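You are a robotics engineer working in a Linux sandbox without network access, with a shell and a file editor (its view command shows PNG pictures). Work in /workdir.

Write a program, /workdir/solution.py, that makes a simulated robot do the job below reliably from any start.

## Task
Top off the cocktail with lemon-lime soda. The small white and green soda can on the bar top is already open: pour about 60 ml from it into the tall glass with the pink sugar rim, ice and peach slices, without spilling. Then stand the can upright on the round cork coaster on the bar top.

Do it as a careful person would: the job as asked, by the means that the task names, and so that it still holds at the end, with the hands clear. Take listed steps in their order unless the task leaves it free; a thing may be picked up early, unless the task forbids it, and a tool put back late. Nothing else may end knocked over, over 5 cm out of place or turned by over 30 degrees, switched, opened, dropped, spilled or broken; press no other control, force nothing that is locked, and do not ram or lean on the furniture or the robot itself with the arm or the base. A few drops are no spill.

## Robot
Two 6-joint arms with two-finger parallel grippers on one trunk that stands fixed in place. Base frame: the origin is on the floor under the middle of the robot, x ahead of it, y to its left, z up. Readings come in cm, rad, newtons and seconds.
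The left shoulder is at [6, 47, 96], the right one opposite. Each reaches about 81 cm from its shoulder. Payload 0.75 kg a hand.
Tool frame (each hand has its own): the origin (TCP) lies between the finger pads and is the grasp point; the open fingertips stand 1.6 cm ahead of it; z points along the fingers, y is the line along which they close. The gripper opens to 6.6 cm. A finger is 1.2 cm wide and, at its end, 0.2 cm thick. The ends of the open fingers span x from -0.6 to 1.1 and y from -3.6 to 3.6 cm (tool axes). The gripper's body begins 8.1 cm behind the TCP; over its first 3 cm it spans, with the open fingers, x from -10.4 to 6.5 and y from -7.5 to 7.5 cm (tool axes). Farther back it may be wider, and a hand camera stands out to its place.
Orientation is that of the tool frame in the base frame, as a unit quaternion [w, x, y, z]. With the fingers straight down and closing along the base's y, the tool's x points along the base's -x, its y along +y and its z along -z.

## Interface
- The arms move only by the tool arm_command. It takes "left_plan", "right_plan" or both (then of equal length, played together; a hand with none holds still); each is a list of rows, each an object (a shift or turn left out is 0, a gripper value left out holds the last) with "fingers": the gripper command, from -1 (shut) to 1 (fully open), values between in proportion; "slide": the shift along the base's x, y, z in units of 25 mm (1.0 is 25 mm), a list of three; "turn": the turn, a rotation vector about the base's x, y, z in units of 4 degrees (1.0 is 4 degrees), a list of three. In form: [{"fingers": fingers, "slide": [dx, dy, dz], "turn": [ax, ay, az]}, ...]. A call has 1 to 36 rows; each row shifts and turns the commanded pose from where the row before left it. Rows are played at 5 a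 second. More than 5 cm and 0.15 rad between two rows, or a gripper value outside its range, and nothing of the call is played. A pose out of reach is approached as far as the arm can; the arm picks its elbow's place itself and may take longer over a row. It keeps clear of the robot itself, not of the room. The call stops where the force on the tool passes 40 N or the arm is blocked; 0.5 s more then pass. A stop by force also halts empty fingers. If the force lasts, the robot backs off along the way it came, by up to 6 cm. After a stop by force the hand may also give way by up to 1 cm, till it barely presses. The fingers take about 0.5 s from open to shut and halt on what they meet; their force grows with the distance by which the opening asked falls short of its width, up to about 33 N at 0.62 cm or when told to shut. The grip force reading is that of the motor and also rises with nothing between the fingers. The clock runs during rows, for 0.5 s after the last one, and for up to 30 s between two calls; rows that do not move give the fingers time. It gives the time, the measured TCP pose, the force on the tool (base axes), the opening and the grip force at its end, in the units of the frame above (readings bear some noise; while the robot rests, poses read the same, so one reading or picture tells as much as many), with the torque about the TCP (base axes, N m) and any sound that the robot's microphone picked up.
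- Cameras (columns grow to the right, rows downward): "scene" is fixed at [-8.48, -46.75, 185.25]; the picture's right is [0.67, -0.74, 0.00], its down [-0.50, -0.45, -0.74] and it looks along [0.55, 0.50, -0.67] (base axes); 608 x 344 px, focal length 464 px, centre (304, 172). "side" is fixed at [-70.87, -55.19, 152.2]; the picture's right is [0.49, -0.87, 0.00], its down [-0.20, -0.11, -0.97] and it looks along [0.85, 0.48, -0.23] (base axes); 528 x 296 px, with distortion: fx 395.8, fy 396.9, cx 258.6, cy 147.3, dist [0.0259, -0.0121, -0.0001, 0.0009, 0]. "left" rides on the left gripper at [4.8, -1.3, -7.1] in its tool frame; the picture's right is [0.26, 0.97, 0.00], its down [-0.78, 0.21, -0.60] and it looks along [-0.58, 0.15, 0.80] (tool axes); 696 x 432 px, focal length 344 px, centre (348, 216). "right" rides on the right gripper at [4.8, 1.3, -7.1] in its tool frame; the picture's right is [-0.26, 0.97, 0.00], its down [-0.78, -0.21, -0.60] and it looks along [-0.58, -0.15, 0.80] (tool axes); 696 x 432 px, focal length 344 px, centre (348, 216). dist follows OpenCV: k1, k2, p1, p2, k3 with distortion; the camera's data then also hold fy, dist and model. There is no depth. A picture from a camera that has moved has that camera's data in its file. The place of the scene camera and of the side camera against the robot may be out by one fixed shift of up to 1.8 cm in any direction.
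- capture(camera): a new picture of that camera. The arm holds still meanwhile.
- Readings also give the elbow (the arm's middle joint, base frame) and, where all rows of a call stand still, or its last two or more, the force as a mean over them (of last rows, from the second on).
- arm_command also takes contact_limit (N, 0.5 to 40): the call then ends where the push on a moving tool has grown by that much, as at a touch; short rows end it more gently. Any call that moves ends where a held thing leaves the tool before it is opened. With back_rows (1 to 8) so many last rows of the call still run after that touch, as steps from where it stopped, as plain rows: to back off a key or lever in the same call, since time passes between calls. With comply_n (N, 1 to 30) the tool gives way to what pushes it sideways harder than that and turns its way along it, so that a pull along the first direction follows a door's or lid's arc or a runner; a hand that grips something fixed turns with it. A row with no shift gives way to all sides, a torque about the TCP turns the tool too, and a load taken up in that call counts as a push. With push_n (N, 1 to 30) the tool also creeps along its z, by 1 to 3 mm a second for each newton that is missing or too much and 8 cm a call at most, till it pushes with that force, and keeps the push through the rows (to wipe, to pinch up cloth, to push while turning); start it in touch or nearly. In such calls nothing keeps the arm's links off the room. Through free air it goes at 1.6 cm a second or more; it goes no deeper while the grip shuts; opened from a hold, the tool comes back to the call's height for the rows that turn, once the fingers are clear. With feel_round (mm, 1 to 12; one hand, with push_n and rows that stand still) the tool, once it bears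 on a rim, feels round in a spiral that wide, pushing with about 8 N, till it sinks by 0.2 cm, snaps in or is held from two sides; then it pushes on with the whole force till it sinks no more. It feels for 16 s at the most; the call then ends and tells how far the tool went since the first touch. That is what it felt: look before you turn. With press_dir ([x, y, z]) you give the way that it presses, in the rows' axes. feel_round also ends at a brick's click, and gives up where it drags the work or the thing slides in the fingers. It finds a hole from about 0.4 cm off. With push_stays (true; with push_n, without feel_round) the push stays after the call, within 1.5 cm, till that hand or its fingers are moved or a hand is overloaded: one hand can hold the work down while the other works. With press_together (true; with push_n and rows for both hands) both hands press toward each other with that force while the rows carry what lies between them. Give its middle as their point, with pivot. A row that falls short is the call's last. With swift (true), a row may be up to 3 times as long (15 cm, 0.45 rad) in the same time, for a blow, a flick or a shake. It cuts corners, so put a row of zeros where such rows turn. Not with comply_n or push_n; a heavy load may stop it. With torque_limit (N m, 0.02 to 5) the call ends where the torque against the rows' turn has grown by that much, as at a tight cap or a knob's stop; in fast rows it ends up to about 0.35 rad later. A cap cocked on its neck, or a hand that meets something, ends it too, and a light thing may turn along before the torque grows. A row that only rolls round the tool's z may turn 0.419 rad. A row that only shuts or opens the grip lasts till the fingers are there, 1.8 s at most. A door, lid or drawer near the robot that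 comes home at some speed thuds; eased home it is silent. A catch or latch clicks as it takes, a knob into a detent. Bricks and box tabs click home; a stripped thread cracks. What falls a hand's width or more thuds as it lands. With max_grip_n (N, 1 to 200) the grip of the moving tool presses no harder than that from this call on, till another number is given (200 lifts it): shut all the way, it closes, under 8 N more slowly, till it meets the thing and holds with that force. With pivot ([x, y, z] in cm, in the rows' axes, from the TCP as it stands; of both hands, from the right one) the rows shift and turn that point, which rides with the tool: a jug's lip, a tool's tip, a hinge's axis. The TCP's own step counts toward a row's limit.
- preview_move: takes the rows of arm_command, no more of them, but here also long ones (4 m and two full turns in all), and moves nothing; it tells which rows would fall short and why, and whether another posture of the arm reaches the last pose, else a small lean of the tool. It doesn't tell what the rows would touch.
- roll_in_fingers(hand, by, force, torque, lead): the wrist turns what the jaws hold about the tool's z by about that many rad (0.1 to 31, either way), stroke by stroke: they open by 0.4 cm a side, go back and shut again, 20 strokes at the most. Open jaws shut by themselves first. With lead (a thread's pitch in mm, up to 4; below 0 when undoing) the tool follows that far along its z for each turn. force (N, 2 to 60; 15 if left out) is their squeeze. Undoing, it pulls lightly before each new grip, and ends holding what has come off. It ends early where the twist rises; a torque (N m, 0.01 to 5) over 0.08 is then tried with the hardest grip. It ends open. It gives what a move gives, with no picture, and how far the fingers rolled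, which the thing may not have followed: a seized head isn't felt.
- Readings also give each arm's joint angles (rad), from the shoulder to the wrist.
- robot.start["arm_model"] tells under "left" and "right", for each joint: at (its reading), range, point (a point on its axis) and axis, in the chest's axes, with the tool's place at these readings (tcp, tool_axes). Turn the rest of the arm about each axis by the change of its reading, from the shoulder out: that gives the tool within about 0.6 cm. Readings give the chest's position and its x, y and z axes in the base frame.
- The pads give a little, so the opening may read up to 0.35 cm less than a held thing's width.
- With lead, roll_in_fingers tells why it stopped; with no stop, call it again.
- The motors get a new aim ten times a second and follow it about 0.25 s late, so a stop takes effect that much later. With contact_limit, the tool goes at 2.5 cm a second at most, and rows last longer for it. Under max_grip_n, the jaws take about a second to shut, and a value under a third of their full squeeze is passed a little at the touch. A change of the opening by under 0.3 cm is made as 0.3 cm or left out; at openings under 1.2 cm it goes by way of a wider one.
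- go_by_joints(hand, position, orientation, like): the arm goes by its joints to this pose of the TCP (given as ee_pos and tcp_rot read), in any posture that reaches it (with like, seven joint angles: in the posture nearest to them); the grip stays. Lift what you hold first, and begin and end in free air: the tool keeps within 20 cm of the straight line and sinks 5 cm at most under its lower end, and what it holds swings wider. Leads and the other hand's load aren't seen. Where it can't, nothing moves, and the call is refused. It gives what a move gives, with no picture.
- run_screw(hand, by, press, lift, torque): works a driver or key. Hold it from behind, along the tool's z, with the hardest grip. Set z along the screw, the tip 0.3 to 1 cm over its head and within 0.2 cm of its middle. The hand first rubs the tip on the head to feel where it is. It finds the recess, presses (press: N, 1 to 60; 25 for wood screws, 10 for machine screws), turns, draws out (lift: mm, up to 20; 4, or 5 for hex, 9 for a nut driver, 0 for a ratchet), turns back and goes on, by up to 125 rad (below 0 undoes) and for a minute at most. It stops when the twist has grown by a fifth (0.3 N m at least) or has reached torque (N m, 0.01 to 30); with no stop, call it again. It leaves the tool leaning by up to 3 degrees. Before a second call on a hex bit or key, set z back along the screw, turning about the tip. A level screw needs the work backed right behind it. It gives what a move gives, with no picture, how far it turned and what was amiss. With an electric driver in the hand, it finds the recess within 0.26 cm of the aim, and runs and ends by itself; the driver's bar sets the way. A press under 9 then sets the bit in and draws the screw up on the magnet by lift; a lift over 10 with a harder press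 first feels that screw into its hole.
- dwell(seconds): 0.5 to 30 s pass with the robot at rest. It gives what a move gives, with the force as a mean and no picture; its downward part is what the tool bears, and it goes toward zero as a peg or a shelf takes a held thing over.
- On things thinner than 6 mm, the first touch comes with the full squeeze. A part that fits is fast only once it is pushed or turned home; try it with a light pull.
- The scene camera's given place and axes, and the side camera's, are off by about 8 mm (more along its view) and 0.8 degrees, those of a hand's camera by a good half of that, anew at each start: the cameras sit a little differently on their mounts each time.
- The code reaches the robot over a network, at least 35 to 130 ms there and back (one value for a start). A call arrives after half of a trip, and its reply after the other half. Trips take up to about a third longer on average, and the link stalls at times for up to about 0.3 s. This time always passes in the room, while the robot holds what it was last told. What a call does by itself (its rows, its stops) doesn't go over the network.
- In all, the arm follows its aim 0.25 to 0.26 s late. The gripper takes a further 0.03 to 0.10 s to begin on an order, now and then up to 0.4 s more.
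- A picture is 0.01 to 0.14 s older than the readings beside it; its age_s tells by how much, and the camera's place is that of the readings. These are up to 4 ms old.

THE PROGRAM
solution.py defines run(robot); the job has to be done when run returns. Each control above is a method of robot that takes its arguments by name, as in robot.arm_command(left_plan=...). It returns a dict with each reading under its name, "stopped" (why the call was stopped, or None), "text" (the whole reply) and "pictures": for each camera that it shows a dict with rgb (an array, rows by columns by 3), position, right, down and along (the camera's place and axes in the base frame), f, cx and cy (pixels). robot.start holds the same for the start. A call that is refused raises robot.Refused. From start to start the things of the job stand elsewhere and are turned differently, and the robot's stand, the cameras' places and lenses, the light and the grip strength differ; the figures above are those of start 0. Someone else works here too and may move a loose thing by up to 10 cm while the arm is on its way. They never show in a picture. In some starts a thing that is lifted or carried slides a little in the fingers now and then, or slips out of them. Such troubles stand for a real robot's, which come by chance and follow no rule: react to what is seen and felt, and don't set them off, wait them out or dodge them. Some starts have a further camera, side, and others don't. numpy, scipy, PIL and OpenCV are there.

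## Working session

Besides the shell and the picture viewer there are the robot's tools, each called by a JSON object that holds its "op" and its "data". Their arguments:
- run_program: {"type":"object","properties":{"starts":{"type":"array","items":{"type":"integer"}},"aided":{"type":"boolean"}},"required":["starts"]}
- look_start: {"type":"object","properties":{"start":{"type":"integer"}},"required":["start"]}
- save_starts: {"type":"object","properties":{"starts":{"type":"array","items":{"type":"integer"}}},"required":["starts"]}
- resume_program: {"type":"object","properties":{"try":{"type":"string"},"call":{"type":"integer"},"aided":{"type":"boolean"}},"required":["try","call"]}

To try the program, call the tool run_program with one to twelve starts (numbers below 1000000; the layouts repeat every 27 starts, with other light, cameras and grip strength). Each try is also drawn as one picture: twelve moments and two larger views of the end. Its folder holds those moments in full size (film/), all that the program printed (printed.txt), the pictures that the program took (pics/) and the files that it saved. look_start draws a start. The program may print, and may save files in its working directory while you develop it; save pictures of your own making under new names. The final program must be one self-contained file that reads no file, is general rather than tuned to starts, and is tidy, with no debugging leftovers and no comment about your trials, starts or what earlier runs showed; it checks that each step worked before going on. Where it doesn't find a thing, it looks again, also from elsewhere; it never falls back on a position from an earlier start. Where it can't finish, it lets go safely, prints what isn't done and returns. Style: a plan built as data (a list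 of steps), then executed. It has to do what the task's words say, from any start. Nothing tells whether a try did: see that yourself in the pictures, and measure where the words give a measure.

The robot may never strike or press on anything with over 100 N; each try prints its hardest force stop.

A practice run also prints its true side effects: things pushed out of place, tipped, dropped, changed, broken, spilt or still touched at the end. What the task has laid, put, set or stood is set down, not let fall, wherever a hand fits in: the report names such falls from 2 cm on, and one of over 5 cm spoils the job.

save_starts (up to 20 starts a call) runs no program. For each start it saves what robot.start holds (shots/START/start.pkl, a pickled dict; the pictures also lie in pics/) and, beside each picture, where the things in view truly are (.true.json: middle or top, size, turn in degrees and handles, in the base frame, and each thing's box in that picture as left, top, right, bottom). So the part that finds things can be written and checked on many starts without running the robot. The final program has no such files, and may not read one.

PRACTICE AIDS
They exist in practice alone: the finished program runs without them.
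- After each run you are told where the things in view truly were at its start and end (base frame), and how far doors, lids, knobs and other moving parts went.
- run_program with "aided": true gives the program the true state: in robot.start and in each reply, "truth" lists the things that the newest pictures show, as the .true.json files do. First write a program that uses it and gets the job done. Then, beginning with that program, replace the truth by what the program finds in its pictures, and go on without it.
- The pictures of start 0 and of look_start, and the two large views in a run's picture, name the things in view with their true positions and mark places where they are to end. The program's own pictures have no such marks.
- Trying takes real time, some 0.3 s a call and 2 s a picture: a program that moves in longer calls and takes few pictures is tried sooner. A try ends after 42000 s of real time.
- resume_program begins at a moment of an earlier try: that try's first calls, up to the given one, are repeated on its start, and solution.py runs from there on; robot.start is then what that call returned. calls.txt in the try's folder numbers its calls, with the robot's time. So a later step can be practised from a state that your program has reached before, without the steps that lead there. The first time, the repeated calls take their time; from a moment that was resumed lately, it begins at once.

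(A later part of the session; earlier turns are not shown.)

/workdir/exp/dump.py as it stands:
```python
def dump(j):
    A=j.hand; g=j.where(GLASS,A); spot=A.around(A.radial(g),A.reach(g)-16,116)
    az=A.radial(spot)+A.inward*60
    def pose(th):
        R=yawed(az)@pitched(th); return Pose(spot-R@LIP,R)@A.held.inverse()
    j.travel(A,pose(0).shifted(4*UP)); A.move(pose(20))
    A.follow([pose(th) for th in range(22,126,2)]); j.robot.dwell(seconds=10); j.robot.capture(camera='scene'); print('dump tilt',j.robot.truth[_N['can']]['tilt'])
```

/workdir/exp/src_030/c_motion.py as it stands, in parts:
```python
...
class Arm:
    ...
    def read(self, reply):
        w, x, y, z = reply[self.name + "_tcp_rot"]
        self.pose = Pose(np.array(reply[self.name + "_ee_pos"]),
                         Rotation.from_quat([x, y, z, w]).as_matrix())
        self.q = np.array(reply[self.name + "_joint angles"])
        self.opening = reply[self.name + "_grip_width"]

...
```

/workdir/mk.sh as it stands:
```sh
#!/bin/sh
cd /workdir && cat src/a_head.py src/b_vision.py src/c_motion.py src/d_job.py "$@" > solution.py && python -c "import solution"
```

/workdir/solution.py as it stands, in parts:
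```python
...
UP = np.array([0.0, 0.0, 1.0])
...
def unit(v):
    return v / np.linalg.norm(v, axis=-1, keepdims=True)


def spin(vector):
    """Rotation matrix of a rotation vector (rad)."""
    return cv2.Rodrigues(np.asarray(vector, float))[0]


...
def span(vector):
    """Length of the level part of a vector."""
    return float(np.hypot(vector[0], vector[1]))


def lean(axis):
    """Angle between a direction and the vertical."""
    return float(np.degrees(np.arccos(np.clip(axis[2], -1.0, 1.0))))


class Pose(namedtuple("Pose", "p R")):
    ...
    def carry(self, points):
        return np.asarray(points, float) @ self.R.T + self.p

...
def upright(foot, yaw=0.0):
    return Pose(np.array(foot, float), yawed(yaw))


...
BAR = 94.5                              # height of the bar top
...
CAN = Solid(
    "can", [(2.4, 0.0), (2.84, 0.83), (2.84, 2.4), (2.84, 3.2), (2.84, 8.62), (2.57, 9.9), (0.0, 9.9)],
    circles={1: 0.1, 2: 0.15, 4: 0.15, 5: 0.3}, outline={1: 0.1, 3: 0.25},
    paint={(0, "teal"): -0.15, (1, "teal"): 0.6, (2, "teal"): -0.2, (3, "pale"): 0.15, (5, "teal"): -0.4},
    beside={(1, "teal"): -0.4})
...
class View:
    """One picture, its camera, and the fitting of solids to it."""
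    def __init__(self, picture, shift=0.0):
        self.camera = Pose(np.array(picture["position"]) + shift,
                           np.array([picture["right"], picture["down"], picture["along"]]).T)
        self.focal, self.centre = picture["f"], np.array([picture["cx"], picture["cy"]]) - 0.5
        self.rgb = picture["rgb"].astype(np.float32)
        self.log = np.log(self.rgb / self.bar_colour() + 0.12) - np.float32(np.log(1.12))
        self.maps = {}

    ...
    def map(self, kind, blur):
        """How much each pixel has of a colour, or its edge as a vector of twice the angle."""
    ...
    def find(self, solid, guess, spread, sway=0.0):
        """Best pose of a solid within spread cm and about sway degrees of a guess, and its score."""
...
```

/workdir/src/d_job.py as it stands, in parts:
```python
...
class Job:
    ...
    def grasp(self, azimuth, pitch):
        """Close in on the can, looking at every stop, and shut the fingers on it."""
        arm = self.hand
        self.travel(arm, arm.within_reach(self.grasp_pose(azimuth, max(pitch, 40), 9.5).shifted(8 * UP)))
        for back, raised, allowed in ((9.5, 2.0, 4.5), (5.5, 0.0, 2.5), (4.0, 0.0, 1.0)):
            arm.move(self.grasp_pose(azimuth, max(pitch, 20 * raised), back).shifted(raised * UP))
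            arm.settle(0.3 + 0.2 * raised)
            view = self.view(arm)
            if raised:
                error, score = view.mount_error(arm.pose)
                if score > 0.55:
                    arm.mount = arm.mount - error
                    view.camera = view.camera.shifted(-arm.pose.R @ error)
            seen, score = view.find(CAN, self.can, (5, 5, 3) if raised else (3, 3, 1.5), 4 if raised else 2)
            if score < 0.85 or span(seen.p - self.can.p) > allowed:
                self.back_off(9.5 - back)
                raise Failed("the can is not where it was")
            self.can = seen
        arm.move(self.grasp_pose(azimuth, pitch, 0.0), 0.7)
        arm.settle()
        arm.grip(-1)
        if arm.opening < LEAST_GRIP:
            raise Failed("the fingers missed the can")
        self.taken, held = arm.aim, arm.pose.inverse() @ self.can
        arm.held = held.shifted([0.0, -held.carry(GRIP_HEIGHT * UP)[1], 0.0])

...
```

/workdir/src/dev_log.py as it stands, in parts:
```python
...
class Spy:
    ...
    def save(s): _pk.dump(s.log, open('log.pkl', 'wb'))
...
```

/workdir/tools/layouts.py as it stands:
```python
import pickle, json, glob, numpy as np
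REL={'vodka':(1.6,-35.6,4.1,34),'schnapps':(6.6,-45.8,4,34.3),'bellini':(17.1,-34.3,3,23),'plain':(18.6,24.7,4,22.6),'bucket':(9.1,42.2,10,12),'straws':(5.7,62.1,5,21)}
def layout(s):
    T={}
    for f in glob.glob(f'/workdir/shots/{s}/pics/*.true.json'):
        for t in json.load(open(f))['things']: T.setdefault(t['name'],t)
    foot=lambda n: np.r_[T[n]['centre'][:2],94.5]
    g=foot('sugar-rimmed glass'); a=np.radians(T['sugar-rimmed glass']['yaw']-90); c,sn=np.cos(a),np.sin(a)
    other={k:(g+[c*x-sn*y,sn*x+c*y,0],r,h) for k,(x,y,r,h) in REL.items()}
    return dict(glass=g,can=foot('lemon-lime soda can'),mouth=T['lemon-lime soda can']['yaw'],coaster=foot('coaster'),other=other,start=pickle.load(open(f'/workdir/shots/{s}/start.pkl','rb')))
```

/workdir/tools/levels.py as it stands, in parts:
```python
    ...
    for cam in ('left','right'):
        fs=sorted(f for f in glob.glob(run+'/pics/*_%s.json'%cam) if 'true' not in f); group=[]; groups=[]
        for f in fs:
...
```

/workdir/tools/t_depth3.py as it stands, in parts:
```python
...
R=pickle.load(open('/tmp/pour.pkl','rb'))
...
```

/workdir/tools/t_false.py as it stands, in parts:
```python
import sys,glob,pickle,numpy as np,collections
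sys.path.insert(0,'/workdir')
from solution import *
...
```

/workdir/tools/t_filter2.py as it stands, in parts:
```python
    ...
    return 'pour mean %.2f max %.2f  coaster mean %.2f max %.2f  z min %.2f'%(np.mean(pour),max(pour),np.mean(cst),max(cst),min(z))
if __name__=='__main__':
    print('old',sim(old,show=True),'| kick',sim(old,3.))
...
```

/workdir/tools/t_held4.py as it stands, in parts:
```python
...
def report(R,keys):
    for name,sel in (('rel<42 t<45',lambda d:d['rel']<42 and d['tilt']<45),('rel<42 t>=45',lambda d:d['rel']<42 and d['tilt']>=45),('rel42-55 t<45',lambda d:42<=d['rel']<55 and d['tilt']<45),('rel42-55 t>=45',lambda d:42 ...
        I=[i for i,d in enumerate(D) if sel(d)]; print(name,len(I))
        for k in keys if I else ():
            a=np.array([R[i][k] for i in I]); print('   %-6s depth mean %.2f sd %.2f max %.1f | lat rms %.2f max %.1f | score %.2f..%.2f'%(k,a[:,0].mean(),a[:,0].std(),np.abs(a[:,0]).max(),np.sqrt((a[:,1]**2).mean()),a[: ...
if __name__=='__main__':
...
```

```bash
cd /workdir && cat > tools/firststop.py <<'E'
import sys,glob,json,numpy as np,cv2
sys.path.insert(0,'/workdir')
from solution import *
def load(f):
    J=json.load(open(f)); J['rgb']=cv2.imread(f[:-5]+'.png')[...,::-1].copy(); return J
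for n in "018 022 026 052 072 074 078 109 112 115 138 156 174 191 208 225 227 230".split():
    v=View(load(f'runs/034_start234/pics/{n}_right.json'))
    p,s=v.find(CAN,upright([42.9,-13.2,BAR]),(6,6,4),4)
    loc=(p.carry(5*UP)-v.camera.p)@v.camera.R
    print(n,'score %.2f'%s,p.p.round(1),'lean %.1f'%lean(p.R[:,2]),'cam-local',loc.round(1))
for n in "013 047 067 102 105 131 134 152 170 187 204 221".split():
    v=View(load(f'runs/034_start234/pics/{n}_right.json'))
    p,s=v.find(CAN,upright([42.9,-13.2,BAR]),(14,14,8),4)
    print('lid',n,'score %.2f'%s,p.p.round(1),'lean %.1f'%lean(p.R[:,2]),v.camera.p.round(1))
E
python tools/firststop.py
```

```text
018 score 1.28 [ 42.9 -10.1  94.9] lean 4.1 cam-local [ 2.7 -1.  15.5]
022 score 1.27 [ 43.  -10.4  94.8] lean 4.8 cam-local [ 1.  -0.3 13.5]
026 score 1.07 [ 42.8 -10.4  94.7] lean 3.0 cam-local [ 0.8 -0.6 11.9]
052 score 1.25 [41.4 -8.8 94.6] lean 3.8 cam-local [ 3.9 -2.2 13.6]
072 score 1.20 [41.3 -8.8 94.6] lean 2.8 cam-local [ 4.2 -3.  14.1]
074 score 1.07 [40.9 -8.5 93.9] lean 2.4 cam-local [ 0.9 -3.3 12.6]
078 score 1.23 [41.2 -8.7 93.9] lean 3.8 cam-local [ 0.5 -2.1 12. ]
109 score 1.23 [41.5 -8.4 94.7] lean 3.2 cam-local [ 4.  -3.  14.1]
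112 score 1.33 [41.3 -8.2 94.3] lean 3.3 cam-local [ 1.2 -2.3 13.2]
115 score 1.28 [41.5 -8.3 94.3] lean 3.8 cam-local [ 0.5 -1.9 12. ]
138 score 1.08 [41.8 -7.8 94.6] lean 2.8 cam-local [ 4.3 -3.3 14.3]
156 score 1.20 [41.7 -7.9 94.5] lean 2.5 cam-local [ 4.4 -3.1 14.1]
174 score 1.20 [41.7 -7.9 94.5] lean 2.5 cam-local [ 4.3 -3.1 14.1]
191 score 1.21 [41.8 -7.9 94.6] lean 2.8 cam-local [ 4.4 -3.1 14.3]
208 score 1.06 [41.8 -7.9 94.5] lean 2.5 cam-local [ 4.4 -3.2 14.2]
225 score 1.07 [41.8 -7.9 94.5] lean 2.6 cam-local [ 4.4 -3.4 14.3]
227 score 1.02 [41.2 -7.7 93.7] lean 2.6 cam-local [ 0.9 -3.4 12.4]
230 score 1.28 [41.4 -7.8 93.7] lean 2.7 cam-local [ 0.6 -2.  12.1]
lid 013 score 1.02 [ 44.2 -12.6  94.5] lean 5.8 [ 30.7 -20.6 120.6]
lid 047 score 1.03 [ 45.1 -11.2  93.5] lean 4.8 [ 29.1 -19.7 119. ]
lid 067 score 0.98 [ 44.7 -11.5  94.4] lean 6.1 [ 31.7 -19.6 121.4]
lid 102 score 1.08 [ 44.4 -10.9  94.9] lean 5.7 [ 27.5 -18.7 119.3]
lid 105 score 1.05 [ 44.5 -11.2  94.5] lean 6.3 [ 31.  -19.3 119.9]
lid 131 score 1.08 [ 45.1 -10.3  95. ] lean 5.9 [ 28.  -18.4 119.5]
lid 134 score 1.04 [ 45.3 -10.4  94.4] lean 6.1 [ 31.6 -18.7 119.9]
lid 152 score 0.97 [ 45.4 -10.5  94.4] lean 6.2 [ 32.5 -18.6 121.3]
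lid 170 score 0.97 [ 45.3 -10.5  94.4] lean 5.8 [ 32.6 -18.5 121.2]
lid 187 score 0.95 [ 45.1 -10.4  94.5] lean 4.9 [ 32.6 -18.4 121.2]
lid 204 score 0.94 [ 45.3 -10.5  94.4] lean 6.0 [ 32.6 -18.4 121.3]
lid 221 score 0.95 [ 45.2 -10.4  94.5] lean 5.5 [ 32.6 -18.5 121.3]
```

```bash
cd /workdir && nproc && cat > tools/gapstats.py <<'E'
import sys,glob,json,numpy as np,cv2,re,pickle
from multiprocessing import Pool
sys.path.insert(0,'/workdir')
cv2.setNumThreads(1)
from solution import *
def load(f):
    J=json.load(open(f)); J['rgb']=cv2.imread(f[:-5]+'.png')[...,::-1].copy(); return J
def one(run):
    out=[]
    for cam in ('left','right'):
        fs=sorted(f for f in glob.glob(run+'/pics/*_%s.json'%cam) if 'true' not in f)
        js=[json.load(open(f)) for f in fs]
        for i in range(1,len(fs)-2):
            z=[j['position'][2] for j in js[i-1:i+3]]
            if z[0]>109 and js[i-1]['along'][2]<-0.2 and z[1]<106.5 and z[2]<106 and z[3]<106 and abs(js[i]['along'][2])<0.35:
                near=View(load(fs[i])); lid=View(load(fs[i-1]))
                ahead=near.camera.p+14*unit(near.camera.R[:,2]*[1,1,0]); ahead[2]=BAR
                p,s=near.find(CAN,upright(ahead),(7,7,4),4)
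                l,ls=lid.find(CAN,upright(p.p),(9,9,6),4)
                if s>0.85 and ls>0.7: out.append((run,fs[i],p,l,near.camera,lid.camera))
    return out
if __name__=='__main__':
    runs=sorted(glob.glob('/workdir/runs/030_*')+glob.glob('/workdir/runs/034_*'))
    with Pool(4) as P: R=sum(P.map(one,runs),[])
    pickle.dump([(a,b,*[tuple(x) for x in r]) for a,b,*r in R],open('/workdir/exp/gaps.pkl','wb'))
    for run,f,p,l,nc,lc in R:
        a=unit((p.p-nc.p)*[1,1,0]); d=p.p-l.p
        fix=spin(np.cross(l.R[:,2],UP)); l2=lc.p+fix@(l.p-lc.p); d2=p.p-l2
        print(run[-12:],f[-14:-5],'gap %.1f along %.1f side %.1f up %.1f | derot %.1f along %.1f up %.1f| lean %.1f %.1f dist %.1f'%(span(d),d@a,np.cross(a,d)[2],d[2],span(d2),d2@a,d2[2],lean(l.R[:,2]),lean(p.R[:,2]),span(p.p-nc.p)))
E
timeout 560 python tools/gapstats.py
```

```text
2
030_start211 019_right gap 1.6 along -1.5 side 0.7 up -1.1 | derot 0.9 along -0.7 up -0.4| lean 2.9 3.0 dist 16.3
030_start211 051_right gap 2.3 along -1.6 side 1.5 up 1.5 | derot 2.0 along -1.4 up 1.7| lean 0.7 3.4 dist 16.9
030_start212 019_right gap 0.5 along 0.4 side -0.3 up 0.2 | derot 0.3 along -0.1 up -0.2| lean 1.1 0.7 dist 17.8
030_start212 053_right gap 0.7 along 0.5 side -0.5 up 0.1 | derot 0.4 along -0.1 up -0.3| lean 1.5 1.1 dist 18.2
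030_start213 020_right gap 0.4 along -0.4 side -0.2 up -0.4 | derot 0.4 along -0.2 up -0.2| lean 1.0 2.3 dist 17.5
030_start214 020_right gap 0.7 along 0.6 side -0.5 up 0.0 | derot 0.7 along 0.4 up -0.1| lean 0.5 0.9 dist 17.9
030_start214 051_right gap 0.7 along 0.5 side -0.5 up -0.0 | derot 0.6 along 0.2 up -0.1| lean 0.5 1.1 dist 17.9
030_start214 085_right gap 0.8 along 0.3 side -0.7 up 0.0 | derot 0.7 along 0.0 up -0.1| lean 0.6 1.4 dist 18.0
030_start215 023_right gap 2.1 along 1.5 side -1.4 up -0.7 | derot 1.5 along -1.0 up -2.3| lean 6.1 5.6 dist 18.2
030_start215 051_right gap 2.6 along 1.1 side -2.4 up -2.1 | derot 1.8 along -1.0 up -2.4| lean 5.8 6.4 dist 18.4
030_start216 020_right gap 1.7 along -0.4 side 1.6 up 0.1 | derot 1.1 along -0.2 up -0.1| lean 1.3 1.6 dist 16.9
030_start216 057_right gap 1.3 along -0.3 side 1.2 up -0.2 | derot 0.7 along 0.3 up -0.1| lean 1.7 2.5 dist 16.1
030_start216 089_right gap 1.0 along 0.4 side 0.9 up -0.4 | derot 0.4 along 0.3 up -0.6| lean 1.5 1.6 dist 16.8
030_start217 019_right gap 0.5 along -0.0 side 0.5 up -0.2 | derot 1.1 along -0.6 up -0.4| lean 3.4 2.9 dist 17.4
030_start217 052_right gap 0.6 along 0.2 side 0.6 up 0.2 | derot 0.6 along 0.4 up 0.0| lean 2.4 2.9 dist 17.4
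030_start218 020_right gap 2.1 along 1.2 side 1.6 up -0.5 | derot 1.3 along 0.0 up -1.1| lean 2.9 3.1 dist 18.3
030_start218 050_right gap 1.3 along 1.2 side 0.5 up -0.2 | derot 0.7 along 0.5 up -0.6| lean 2.8 1.7 dist 18.2
030_start218 081_right gap 1.8 along 1.4 side 1.0 up 1.1 | derot 1.2 along 1.1 up 0.7| lean 3.2 1.6 dist 18.7
030_start219 /020_left gap 0.9 along 0.9 side 0.1 up 0.2 | derot 0.9 along 0.4 up -0.4| lean 2.1 2.6 dist 18.1
030_start219 /057_left gap 1.7 along 1.5 side 1.0 up 0.2 | derot 1.4 along 0.5 up -0.5| lean 2.5 1.9 dist 18.5
030_start220 019_right gap 0.8 along -0.6 side 0.5 up -0.9 | derot 1.9 along -0.6 up -0.1| lean 3.0 4.1 dist 16.9
030_start220 052_right gap 1.0 along -0.9 side 0.6 up -0.7 | derot 1.8 along -0.5 up 0.0| lean 2.7 5.2 dist 16.2
030_start220 084_right gap 1.8 along -1.1 side 1.5 up -0.1 | derot 1.9 along -0.0 up 0.7| lean 2.6 4.3 dist 16.2
030_start221 019_right gap 0.8 along -0.8 side -0.0 up -0.6 | derot 1.3 along -0.8 up -0.3| lean 2.3 5.9 dist 16.7
030_start221 052_right gap 1.0 along -1.0 side 0.3 up 1.4 | derot 2.4 along -2.1 up 0.8| lean 4.1 5.8 dist 17.1
030_start221 085_right gap 0.7 along -0.4 side 0.7 up 0.3 | derot 0.8 along 0.7 up 0.6| lean 3.4 5.1 dist 17.4
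030_start221 118_right gap 0.5 along -0.2 side 0.4 up 0.1 | derot 0.6 along 0.6 up 0.4| lean 2.5 5.3 dist 17.4
030_start222 019_right gap 0.5 along 0.4 side -0.3 up 0.4 | derot 0.4 along 0.2 up 0.2| lean 0.5 0.5 dist 17.8
030_start222 053_right gap 0.7 along 0.6 side -0.4 up 0.5 | derot 0.9 along 0.6 up 0.4| lean 0.7 0.8 dist 18.6
034_start226 024_right gap 0.3 along 0.2 side 0.1 up 0.4 | derot 0.3 along 0.2 up 0.3| lean 0.3 0.9 dist 17.8
034_start226 058_right gap 0.3 along 0.3 side -0.0 up 0.3 | derot 0.1 along 0.1 up 0.2| lean 0.4 1.2 dist 18.0
034_start226 091_right gap 0.8 along 0.4 side -0.7 up 0.4 | derot 0.8 along 0.4 up 0.3| lean 0.2 2.0 dist 18.6
034_start227 021_right gap 1.1 along -0.2 side 1.1 up 0.3 | derot 1.0 along 0.4 up 0.7| lean 1.4 3.5 dist 17.7
034_start228 018_right gap 1.6 along 1.0 side -1.2 up 0.5 | derot 0.4 along 0.2 up -0.5| lean 4.2 4.0 dist 18.3
034_start228 053_right gap 2.2 along 1.3 side -1.8 up -1.3 | derot 1.5 along -0.4 up -2.0| lean 4.2 3.5 dist 18.1
034_start229 023_right gap 1.9 along 1.9 side -0.3 up 1.1 | derot 2.4 along 0.9 up -0.5| lean 5.0 5.6 dist 19.0
034_start229 058_right gap 2.5 along 2.2 side -1.1 up 0.9 | derot 2.7 along 0.4 up -0.9| lean 5.4 4.5 dist 19.6
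034_start230 018_right gap 1.3 along 0.9 side -0.9 up 0.1 | derot 0.7 along 0.4 up 0.1| lean 1.3 1.5 dist 18.2
034_start230 051_right gap 1.0 along -0.1 side -1.0 up 1.7 | derot 2.0 along -1.5 up 0.8| lean 3.1 2.9 dist 18.4
034_start230 086_right gap 0.9 along 0.5 side -0.7 up 0.2 | derot 0.6 along 0.4 up 0.3| lean 0.7 1.8 dist 18.5
034_start231 027_right gap 0.2 along 0.0 side -0.2 up -0.1 | derot 0.7 along -0.6 up -0.3| lean 1.8 2.6 dist 17.4
034_start231 059_right gap 0.3 along -0.0 side -0.3 up -0.5 | derot 0.5 along -0.4 up -0.6| lean 1.8 3.3 dist 17.7
034_start232 018_right gap 0.7 along -0.7 side -0.2 up 0.1 | derot 1.0 along -1.0 up -0.0| lean 0.8 1.5 dist 16.8
034_start232 051_right gap 0.6 along -0.6 side -0.1 up 0.2 | derot 0.9 along -0.9 up 0.1| lean 0.7 2.2 dist 17.3
034_start233 019_right gap 2.1 along 0.1 side 2.1 up -1.3 | derot 1.1 along -0.7 up -1.3| lean 3.6 3.6 dist 17.5
034_start234 018_right gap 2.9 along -2.2 side 1.9 up 0.3 | derot 2.3 along 0.5 up 1.3| lean 5.8 4.3 dist 15.9
034_start234 072_right gap 4.3 along -1.9 side 3.9 up 0.3 | derot 1.9 along 0.2 up 1.2| lean 6.1 2.7 dist 15.1
034_start234 109_right gap 4.1 along -1.9 side 3.7 up 0.2 | derot 1.8 along 0.2 up 1.1| lean 6.3 3.2 dist 15.1
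034_start234 225_right gap 4.3 along -1.6 side 3.9 up 0.0 | derot 2.1 along 0.3 up 0.9| lean 5.5 2.7 dist 15.3
034_start235 018_right gap 0.8 along 0.6 side -0.5 up -0.0 | derot 0.3 along 0.2 up -0.2| lean 1.2 1.2 dist 18.1
034_start235 052_right gap 1.0 along 0.9 side -0.4 up 0.1 | derot 0.4 along 0.4 up -0.1| lean 1.4 0.6 dist 18.0
034_start250 018_right gap 0.8 along 0.6 side -0.5 up 1.1 | derot 0.3 along -0.1 up 0.3| lean 2.7 1.7 dist 18.0
034_start250 053_right gap 2.3 along 1.3 side -1.9 up 0.1 | derot 1.7 along 0.1 up -0.6| lean 3.0 2.5 dist 19.1
034_start251 /019_left gap 1.2 along -0.5 side 1.1 up -0.3 | derot 1.5 along 0.2 up 0.4| lean 1.7 2.5 dist 17.2
```

```bash
cd /workdir && cat src/dev_log.py | head -60; grep -l "slipped out" runs/*/printed.txt | tr '\n' ' '; echo; grep -l "has slid" runs/*/printed.txt | tr '\n' ' '
```

```text
# ---- development only
import pickle as _pk, traceback as _tb
np.set_printoptions(precision=2, suppress=True, linewidth=160)
_N={'can':'lemon-lime soda can','glass':'sugar-rimmed glass','coaster':'coaster'}
class Spy:
    def __init__(s, robot):
        s._r = robot; s.start = robot.start; s.Refused = robot.Refused; s.log = []; s.tag = ''; s.last = robot.start; s.n = 0; s.notes = {}
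        s.truth = {t['name']: t for t in robot.start.get('truth', [])}; s.now={}; s.out=open('dev.txt','w')
    def say(s,*a): print(s.n,*a,file=s.out,flush=True)
    def __getattr__(s, name):
        f = getattr(s._r, name)
        def call(**k):
            o = f(**k); s.n += 1
            if name == 'capture':
                s.now = {t['name']: t for t in o.get('truth', []) if t['name'] in _N.values()}
                s.truth.update(s.now)
                s.log.append(dict(tag=s.tag, n=s.n, cam=k['camera'], pic=o['pictures'][k['camera']], truth=s.now, notes=dict(s.notes), fits=[],
                                  read={a: b for a, b in s.last.items() if a not in ('pictures', 'text', 'truth', 'arm_model')}))
            elif 'clock' in o:
                s.last = o
                odd = [l for l in o['text'].split('\n') if not l.startswith(('left', 'right', 'chest', 'clock','stops so'))]
                if odd or o['stopped']: s.say('  CALL', o['stopped'], odd)
            return o
        return call
    def save(s): _pk.dump(s.log, open('log.pkl', 'wb'))
    def true(s,n):
        t=s.now.get(_N[n]); return None if t is None else np.array(t['centre'])
def instrument(spy):
    def tagged(cls,name):
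        f=getattr(cls,name)
        def g(self,*a,**k):
            old=spy.tag; spy.tag=name; spy.say('>',name,*[round(float(x),1) for x in a if isinstance(x,(int,float))])
            try: return f(self,*a,**k)
            except Failed as e: spy.say('  FAILED',name,e); raise
            finally: spy.tag=old
        setattr(cls,name,g)
    for n in ('find_things','look_over','read_lid','grasp','turn_can','take_can','let_go','approach_glass','line_up','pour','stand_on_coaster','clear_hands','recover','put_back'):
        if hasattr(Job,n): tagged(Job,n)
    PLAN[:]=[x._replace(action=getattr(Job,x.action.__name__)) for x in PLAN]
    init=View.__init__
    def i(self,*a):
        init(self,*a); self.entry=spy.log[-1]
    View.__init__=i
    find=View.find
    def f(self,solid,guess,spread,sway=0.):
        p,sc=find(self,solid,guess,spread,sway); T=self.entry['truth'].get(_N[solid.name]); t=T and np.array(T['centre']); mid=p.carry(UP*solid.profile[-1][1]/2)
        self.entry['fits'].append((solid.name,tuple(p),sc,tuple(guess),spread,sway,tuple(self.camera)))
        spy.say('  ',self.entry['cam'],solid.name,'%.2f'%sc,'moved',p.p-guess.p,'lean %.0f'%lean(p.R[:,2]),*([] if t is None else ['err',mid-t,'tilt',T['tilt']])); return p,sc
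    View.find=f
    mouth=View.mouth
    def m(self,can):
        r=mouth(self,can); y=YAWS[r.argmax()]; spy.say('   mouth %.0f lead %.2f'%(wrap(y),r.max()-r[np.abs(wrap(YAWS-y))>25].max()),self.entry['truth'].get(_N['can'],{}).get('yaw')); return r
    View.mouth=m
    lv=Gauge.level
    def l(self,view,lowest):
        r=lv(self,view,lowest); view.entry['wall']=self.wall
        now,marks=view.sample(view.log,self.wall),[]
        for wall in (now,now-self.before):
runs/013_start4/printed.txt runs/017_start3/printed.txt runs/021_start4/printed.txt runs/022_start7/printed.txt runs/024_start90/printed.txt runs/025_start30/printed.txt runs/026_start47/printed.txt runs/027_start47/printed.txt runs/028_start90/printed.txt runs/029_start204/printed.txt runs/034_start234/printed.txt 
runs/027_start33/printed.txt runs/027_start41/printed.txt runs/027_start47/printed.txt runs/027_start90/printed.txt runs/028_start41/printed.txt runs/029_start204/printed.txt runs/029_start205/printed.txt runs/029_start208/printed.txt runs/029_start210/printed.txt runs/029_start41/printed.txt runs/030_start221/printed.txt runs/034_start230/printed.txt runs/034_start234/printed.txt 
```

```bash
cd /workdir && cat > tools/gripstats.py <<'E'
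import glob,pickle,numpy as np,os,re
for run in sorted(glob.glob('/workdir/runs/02[5-9]_*')+glob.glob('/workdir/runs/033_*')):
    f=run+'/log.pkl'
    if not os.path.exists(f): continue
    try: L=pickle.load(open(f,'rb'))
    except Exception as e: continue
    g=[(e['read'][h+'_grasp_force'],e['read'][h+'_grip_width']) for e in L for h in('left','right') if h+'_grasp_force' in e['read'] and 4<e['read'][h+'_grip_width']<6.1]
    t=open(run+'/printed.txt').read()
    if g: print(run.split('/')[-1],'force %.1f width %.2f'%tuple(np.median(g,axis=0)),'slid',t.count('has slid'),'out',t.count('slipped out'))
E
timeout 500 python tools/gripstats.py
```

```text
025_start30 force 31.2 width 5.26 slid 0 out 2
025_start39 force 30.8 width 5.39 slid 0 out 0
025_start44 force 33.0 width 5.37 slid 0 out 0
026_start35 force 31.6 width 5.20 slid 0 out 0
026_start41 force 25.8 width 5.40 slid 0 out 0
026_start42 force 26.9 width 5.42 slid 0 out 0
026_start47 force 32.7 width 5.33 slid 0 out 1
027_start33 force 32.5 width 5.29 slid 3 out 0
027_start41 force 25.7 width 5.43 slid 1 out 0
027_start46 force 20.8 width 5.41 slid 0 out 0
027_start47 force 32.4 width 5.29 slid 1 out 1
027_start8 force 24.6 width 5.25 slid 0 out 0
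027_start90 force 32.6 width 5.31 slid 4 out 0
028_start41 force 22.5 width 5.13 slid 4 out 0
028_start52 force 21.7 width 5.37 slid 0 out 0
028_start71 force 24.6 width 5.35 slid 0 out 0
028_start90 force 32.4 width 5.37 slid 0 out 1
029_start200 force 20.5 width 5.31 slid 0 out 0
029_start201 force 26.4 width 5.35 slid 0 out 0
029_start202 force 30.3 width 5.44 slid 0 out 0
029_start203 force 23.4 width 5.28 slid 0 out 0
029_start204 force 32.4 width 5.28 slid 1 out 1
029_start205 force 28.1 width 5.18 slid 1 out 0
029_start206 force 32.9 width 5.34 slid 0 out 0
029_start207 force 32.4 width 5.27 slid 0 out 0
029_start208 force 32.5 width 5.47 slid 1 out 0
029_start209 force 32.5 width 5.35 slid 0 out 0
029_start210 force 30.0 width 5.33 slid 1 out 0
029_start41 force 24.0 width 5.51 slid 1 out 0
033_start219 force 28.9 width 5.08 slid 0 out 0
033_start223 force 31.0 width 5.25 slid 0 out 0
033_start225 force 31.4 width 5.27 slid 0 out 0
033_start246 force 20.8 width 5.35 slid 0 out 0
```

```bash
cd /workdir && cp solution.py exp/solution_034.py && python - <<'E'
p='src/d_job.py'; s=open(p).read()
a="for back, raised, allowed in ((9.5, 2.0, 4.5), (5.5, 0.0, 2.5), (4.0, 0.0, 1.0)):"
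b="(5, 5, 3) if raised else (3, 3, 1.5)"
assert s.count(a)==1 and s.count(b)==1
s=s.replace(a,a.replace("4.5)","6.0)")).replace(b,"(7, 7, 3) if raised else (3, 3, 1.5)")
open(p,'w').write(s)
E
./mk.sh && diff exp/solution_034.py solution.py; timeout 500 python tools/fake.py 0 2>&1 | tail -16
```

```text
888c888
<         for back, raised, allowed in ((9.5, 2.0, 4.5), (5.5, 0.0, 2.5), (4.0, 0.0, 1.0)):
---
>         for back, raised, allowed in ((9.5, 2.0, 6.0), (5.5, 0.0, 2.5), (4.0, 0.0, 1.0)):
897c897
<             seen, score = view.find(CAN, self.can, (5, 5, 3) if raised else (3, 3, 1.5), 4 if raised else 2)
---
>             seen, score = view.find(CAN, self.can, (7, 7, 3) if raised else (3, 3, 1.5), 4 if raised else 2)
0 r 144s off 0.0 T T rel136 d32 | elbow 0.69(look_o) bar 1.79(let_go) 
2 r 142s off 0.0 lco- T T rel136 d32 | elbow 0.58(look_o) 
4 r 143s off 0.0 T T rel134 d32 |  
6 r 115s off 0.0 T rel136 d32 |  
8 l 100s off 0.0 rel136 d33 | elbow 0.55(stand_) arm 4.79(stand_) bar 1.79(let_go) glass 3.28(pour) 
10 r 144s off 0.0 T T rel136 d32 |  
12 r 118s off 0.0 T rel136 d32 |  
14 r 98s off 0.0 rel136 d32 | elbow 0.68(approa) 
16 r 121s off 0.0 T rel136 d32 |  
18 r 118s off 0.0 T rel136 d32 |  
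20 r 121s off 0.0 T rel136 d32 |  
22 r 121s off 0.0 T rel136 d32 |  
24 r 97s off 0.0 rel136 d32 |  
26 r 117s off 0.0 T rel136 d32 | glass 3.27(turn_c) 
```

View /workdir/view/levels.png

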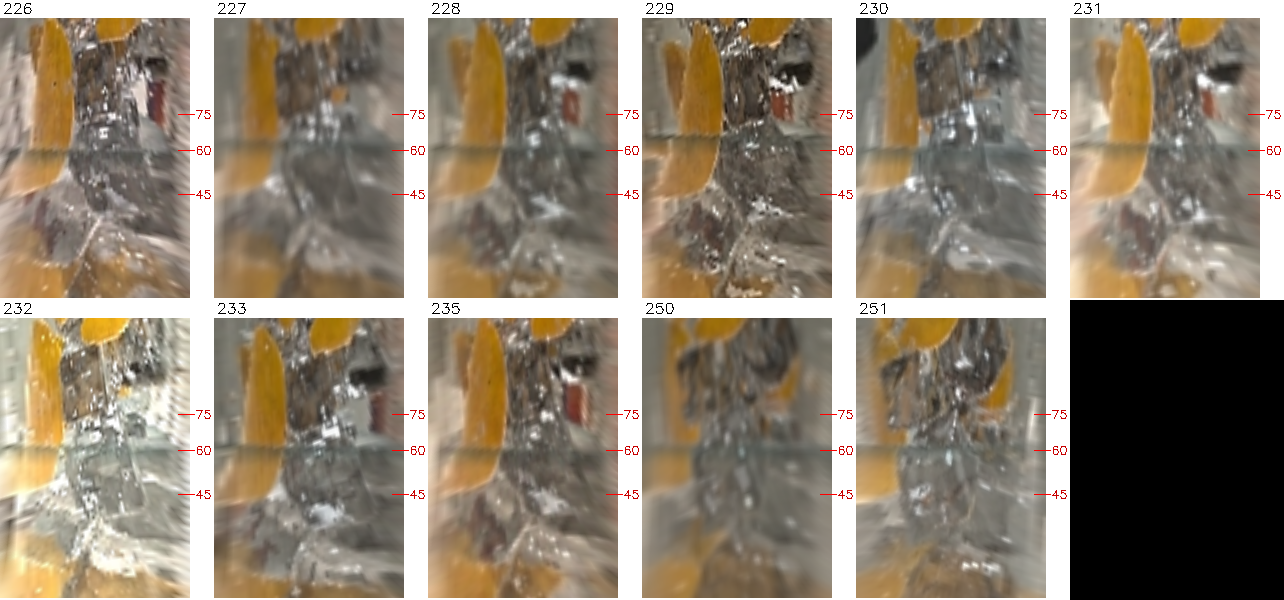

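View /workdir/view/feet.png

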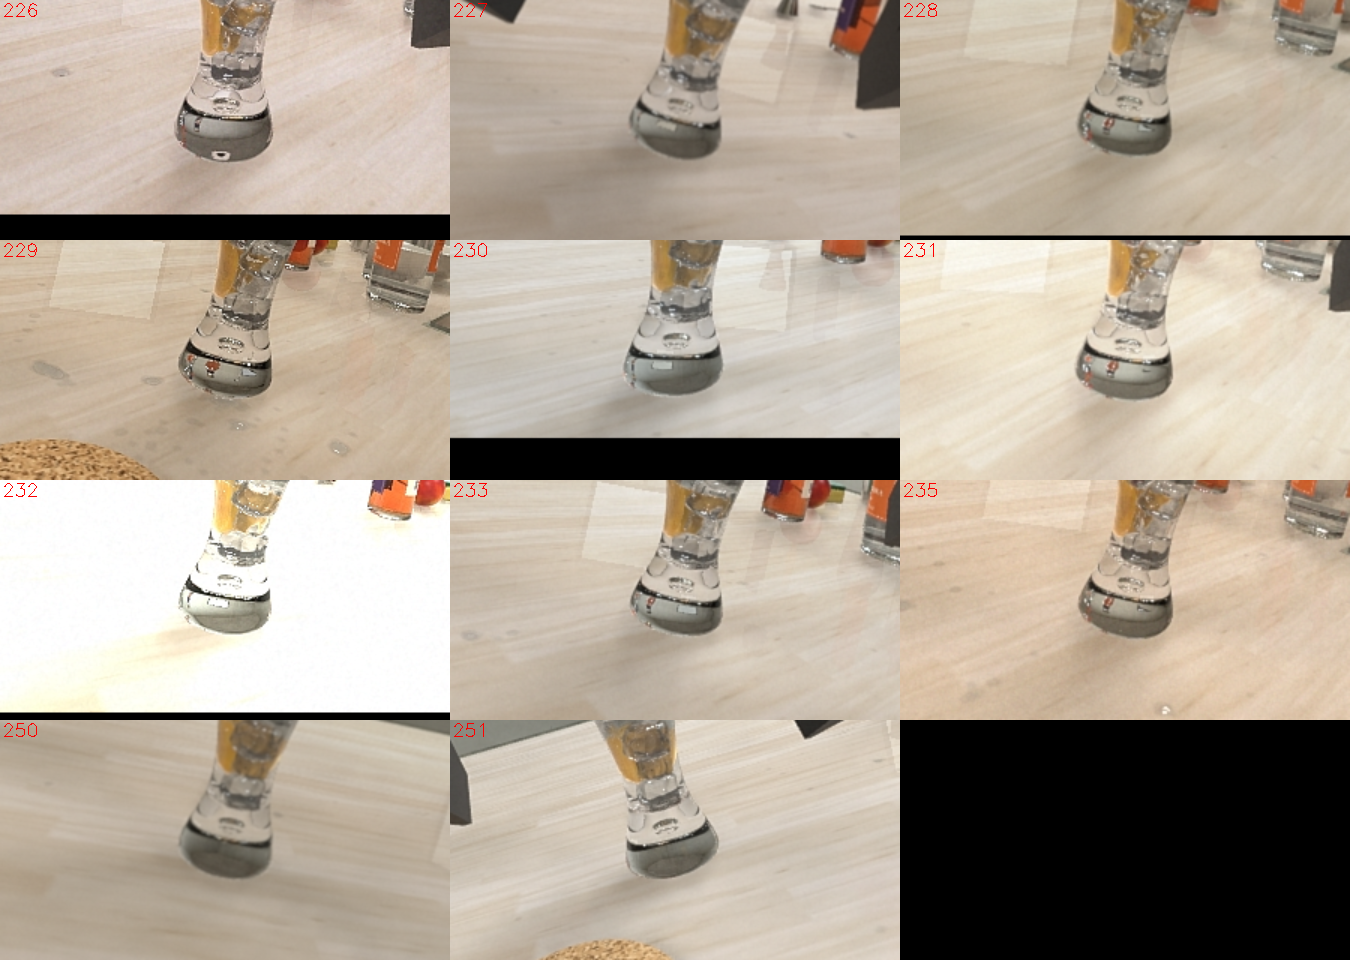

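```bash
cd /workdir && ls runs/034_start229/pics | grep left.png | tr '\n' ' '; python - <<'E'
from PIL import Image, ImageDraw
import glob,json,numpy as np
fs=sorted(glob.glob('runs/034_start229/pics/*_left.png'))
P=[np.array(json.load(open(f[:-4]+'.json'))['position']) for f in fs]
groups=[]
for f,p in zip(fs,P):
    if groups and np.linalg.norm(p-groups[-1][-1][1])<0.3: groups[-1].append((f,p))
    else: groups.append([(f,p)])
g=max(groups,key=len); print(len(g))
g=g[-12:]
im=Image.new('RGB',(6*300,2*432))
for i,(f,p) in enumerate(g):
    a=Image.open(f).convert('RGB').rotate(180).crop((130,0,430,432))
    ImageDraw.Draw(a).text((4,4),f[-12:-9],fill=(255,0,0))
    im.paste(a,((i%6)*300,(i//6)*432))
im.save('view/a.png')
E
```

```text
000_left.png 005_left.png 078_left.png 080_left.png 083_left.png 088_left.png 094_left.png 098_left.png 103_left.png 108_left.png 112_left.png 117_left.png 121_left.png 126_left.png 130_left.png 135_left.png 139_left.png 144_left.png 148_left.png 152_left.png 157_left.png 161_left.png 165_left.png 169_left.png 171_left.png 175_left.png 181_left.png 184_left.png 198_left.png 19
```

View /workdir/view/a.png

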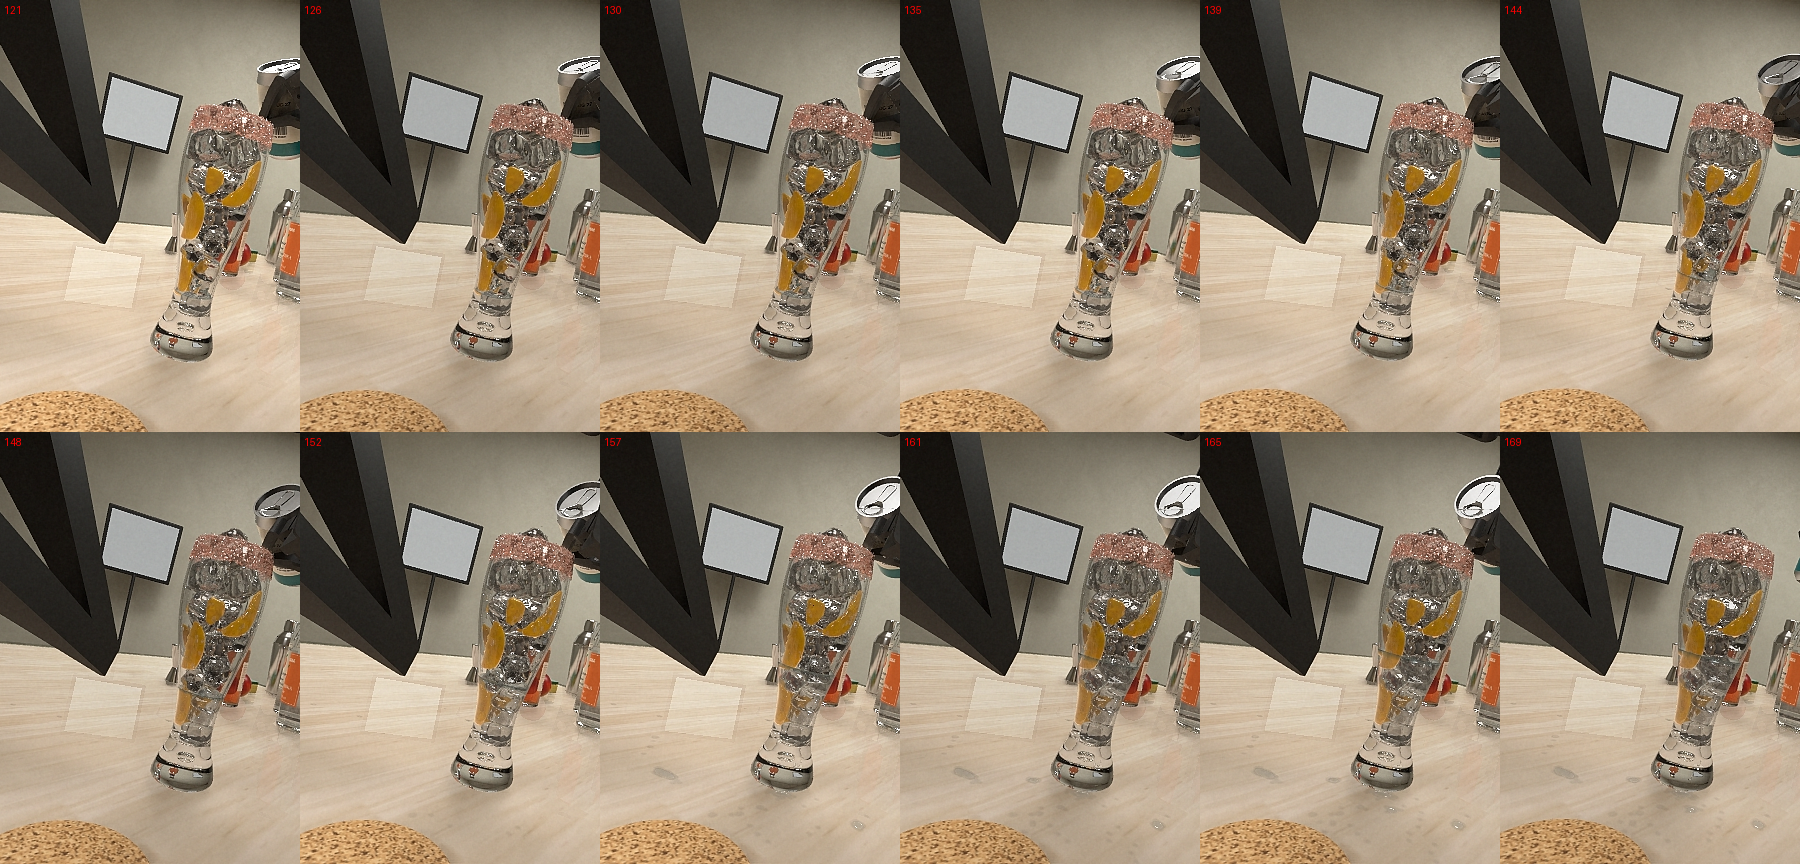

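{"op": "run_program", "data": {"starts": [234]}}

```text
start 234: the program ran to its end; ended at 239 s after 159 calls; force stops 0; side effects: none; picture: runs/035_start234/film.png
truly, at the start (base frame, cm): lemon-lime soda can middle [42.9, -13.2, 99.4], turned 24.0 degrees; sugar-rimmed glass middle [54.4, -11.2, 105.8], turned 90.0 degrees; coaster middle [35.4, 6.7, 94.8], turned 166.0 degrees; pour spout middle [56.0, -46.8, 124.6], turned 114.0 degrees; peach vodka bottle middle [56.0, -46.8, 108.8], turned 114.0 degrees; paper straw middle [57.2, 49.9, 105.3], turned -165.0 degrees; paper straw middle [57.0, 51.3, 105.3], turned 166.0 degrees; paper straw middle [57.3, 52.1, 105.3], turned 154.0 degrees; paper straw middle [57.8, 48.8, 105.3], turned -132.0 degrees; paper straw middle [57.8, 52.9, 105.3], turned 143.0 degrees; paper straw middle [58.5, 53.5, 105.3], turned 130.0 degrees; paper straw middle [59.8, 53.9, 105.3], turned 96.0 degrees; paper straw middle [61.8, 48.4, 105.3], turned -46.0 degrees; pint glass middle [60.1, 50.9, 102.0], turned 90.0 degrees; pour spout middle [61.0, -57.0, 125.2], turned 114.0 degrees; paper straw middle [62.5, 49.0, 105.3], turned -35.0 degrees
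truly, at the end (base frame, cm): lemon-lime soda can middle [34.7, 6.8, 100.0], turned 136.0 degrees; sugar-rimmed glass middle [54.4, -11.1, 105.8], turned 90.0 degrees; coaster middle [35.4, 6.7, 94.8], turned 166.0 degrees; ring pull middle [35.3, 6.2, 104.8], turned to -0.0 degrees (shut 0.0, open 85.0); ice cube middle [52.4, -10.7, 113.9], turned 85.0 degrees; pour spout middle [56.0, -46.8, 124.6], turned 114.0 degrees; ice cube middle [53.7, -9.9, 116.5], turned 97.0 degrees; peach vodka bottle middle [56.0, -46.8, 108.8], turned 114.0 degrees; ice cube middle [55.4, -9.7, 113.7], turned 85.0 degrees; ice cube middle [59.1, 35.1, 99.3], turned 103.0 degrees; ice cube middle [60.4, 31.7, 99.4], turned -135.0 degrees; ice cube middle [61.1, 25.3, 99.2], turned 108.0 degrees; paper straw middle [57.8, 48.8, 105.3], turned -132.0 degrees; paper straw middle [57.2, 49.9, 105.3], turned -165.0 degrees; ice cube middle [63.5, 26.0, 101.2], turned 84.0 degrees
truly, parts that move: ring pull turns from 0 (shut) to 85 (open) degrees: -0 at the start, -0 to -0 on the way, -0 at the end
About 59 ml of soda are in the glass.
```

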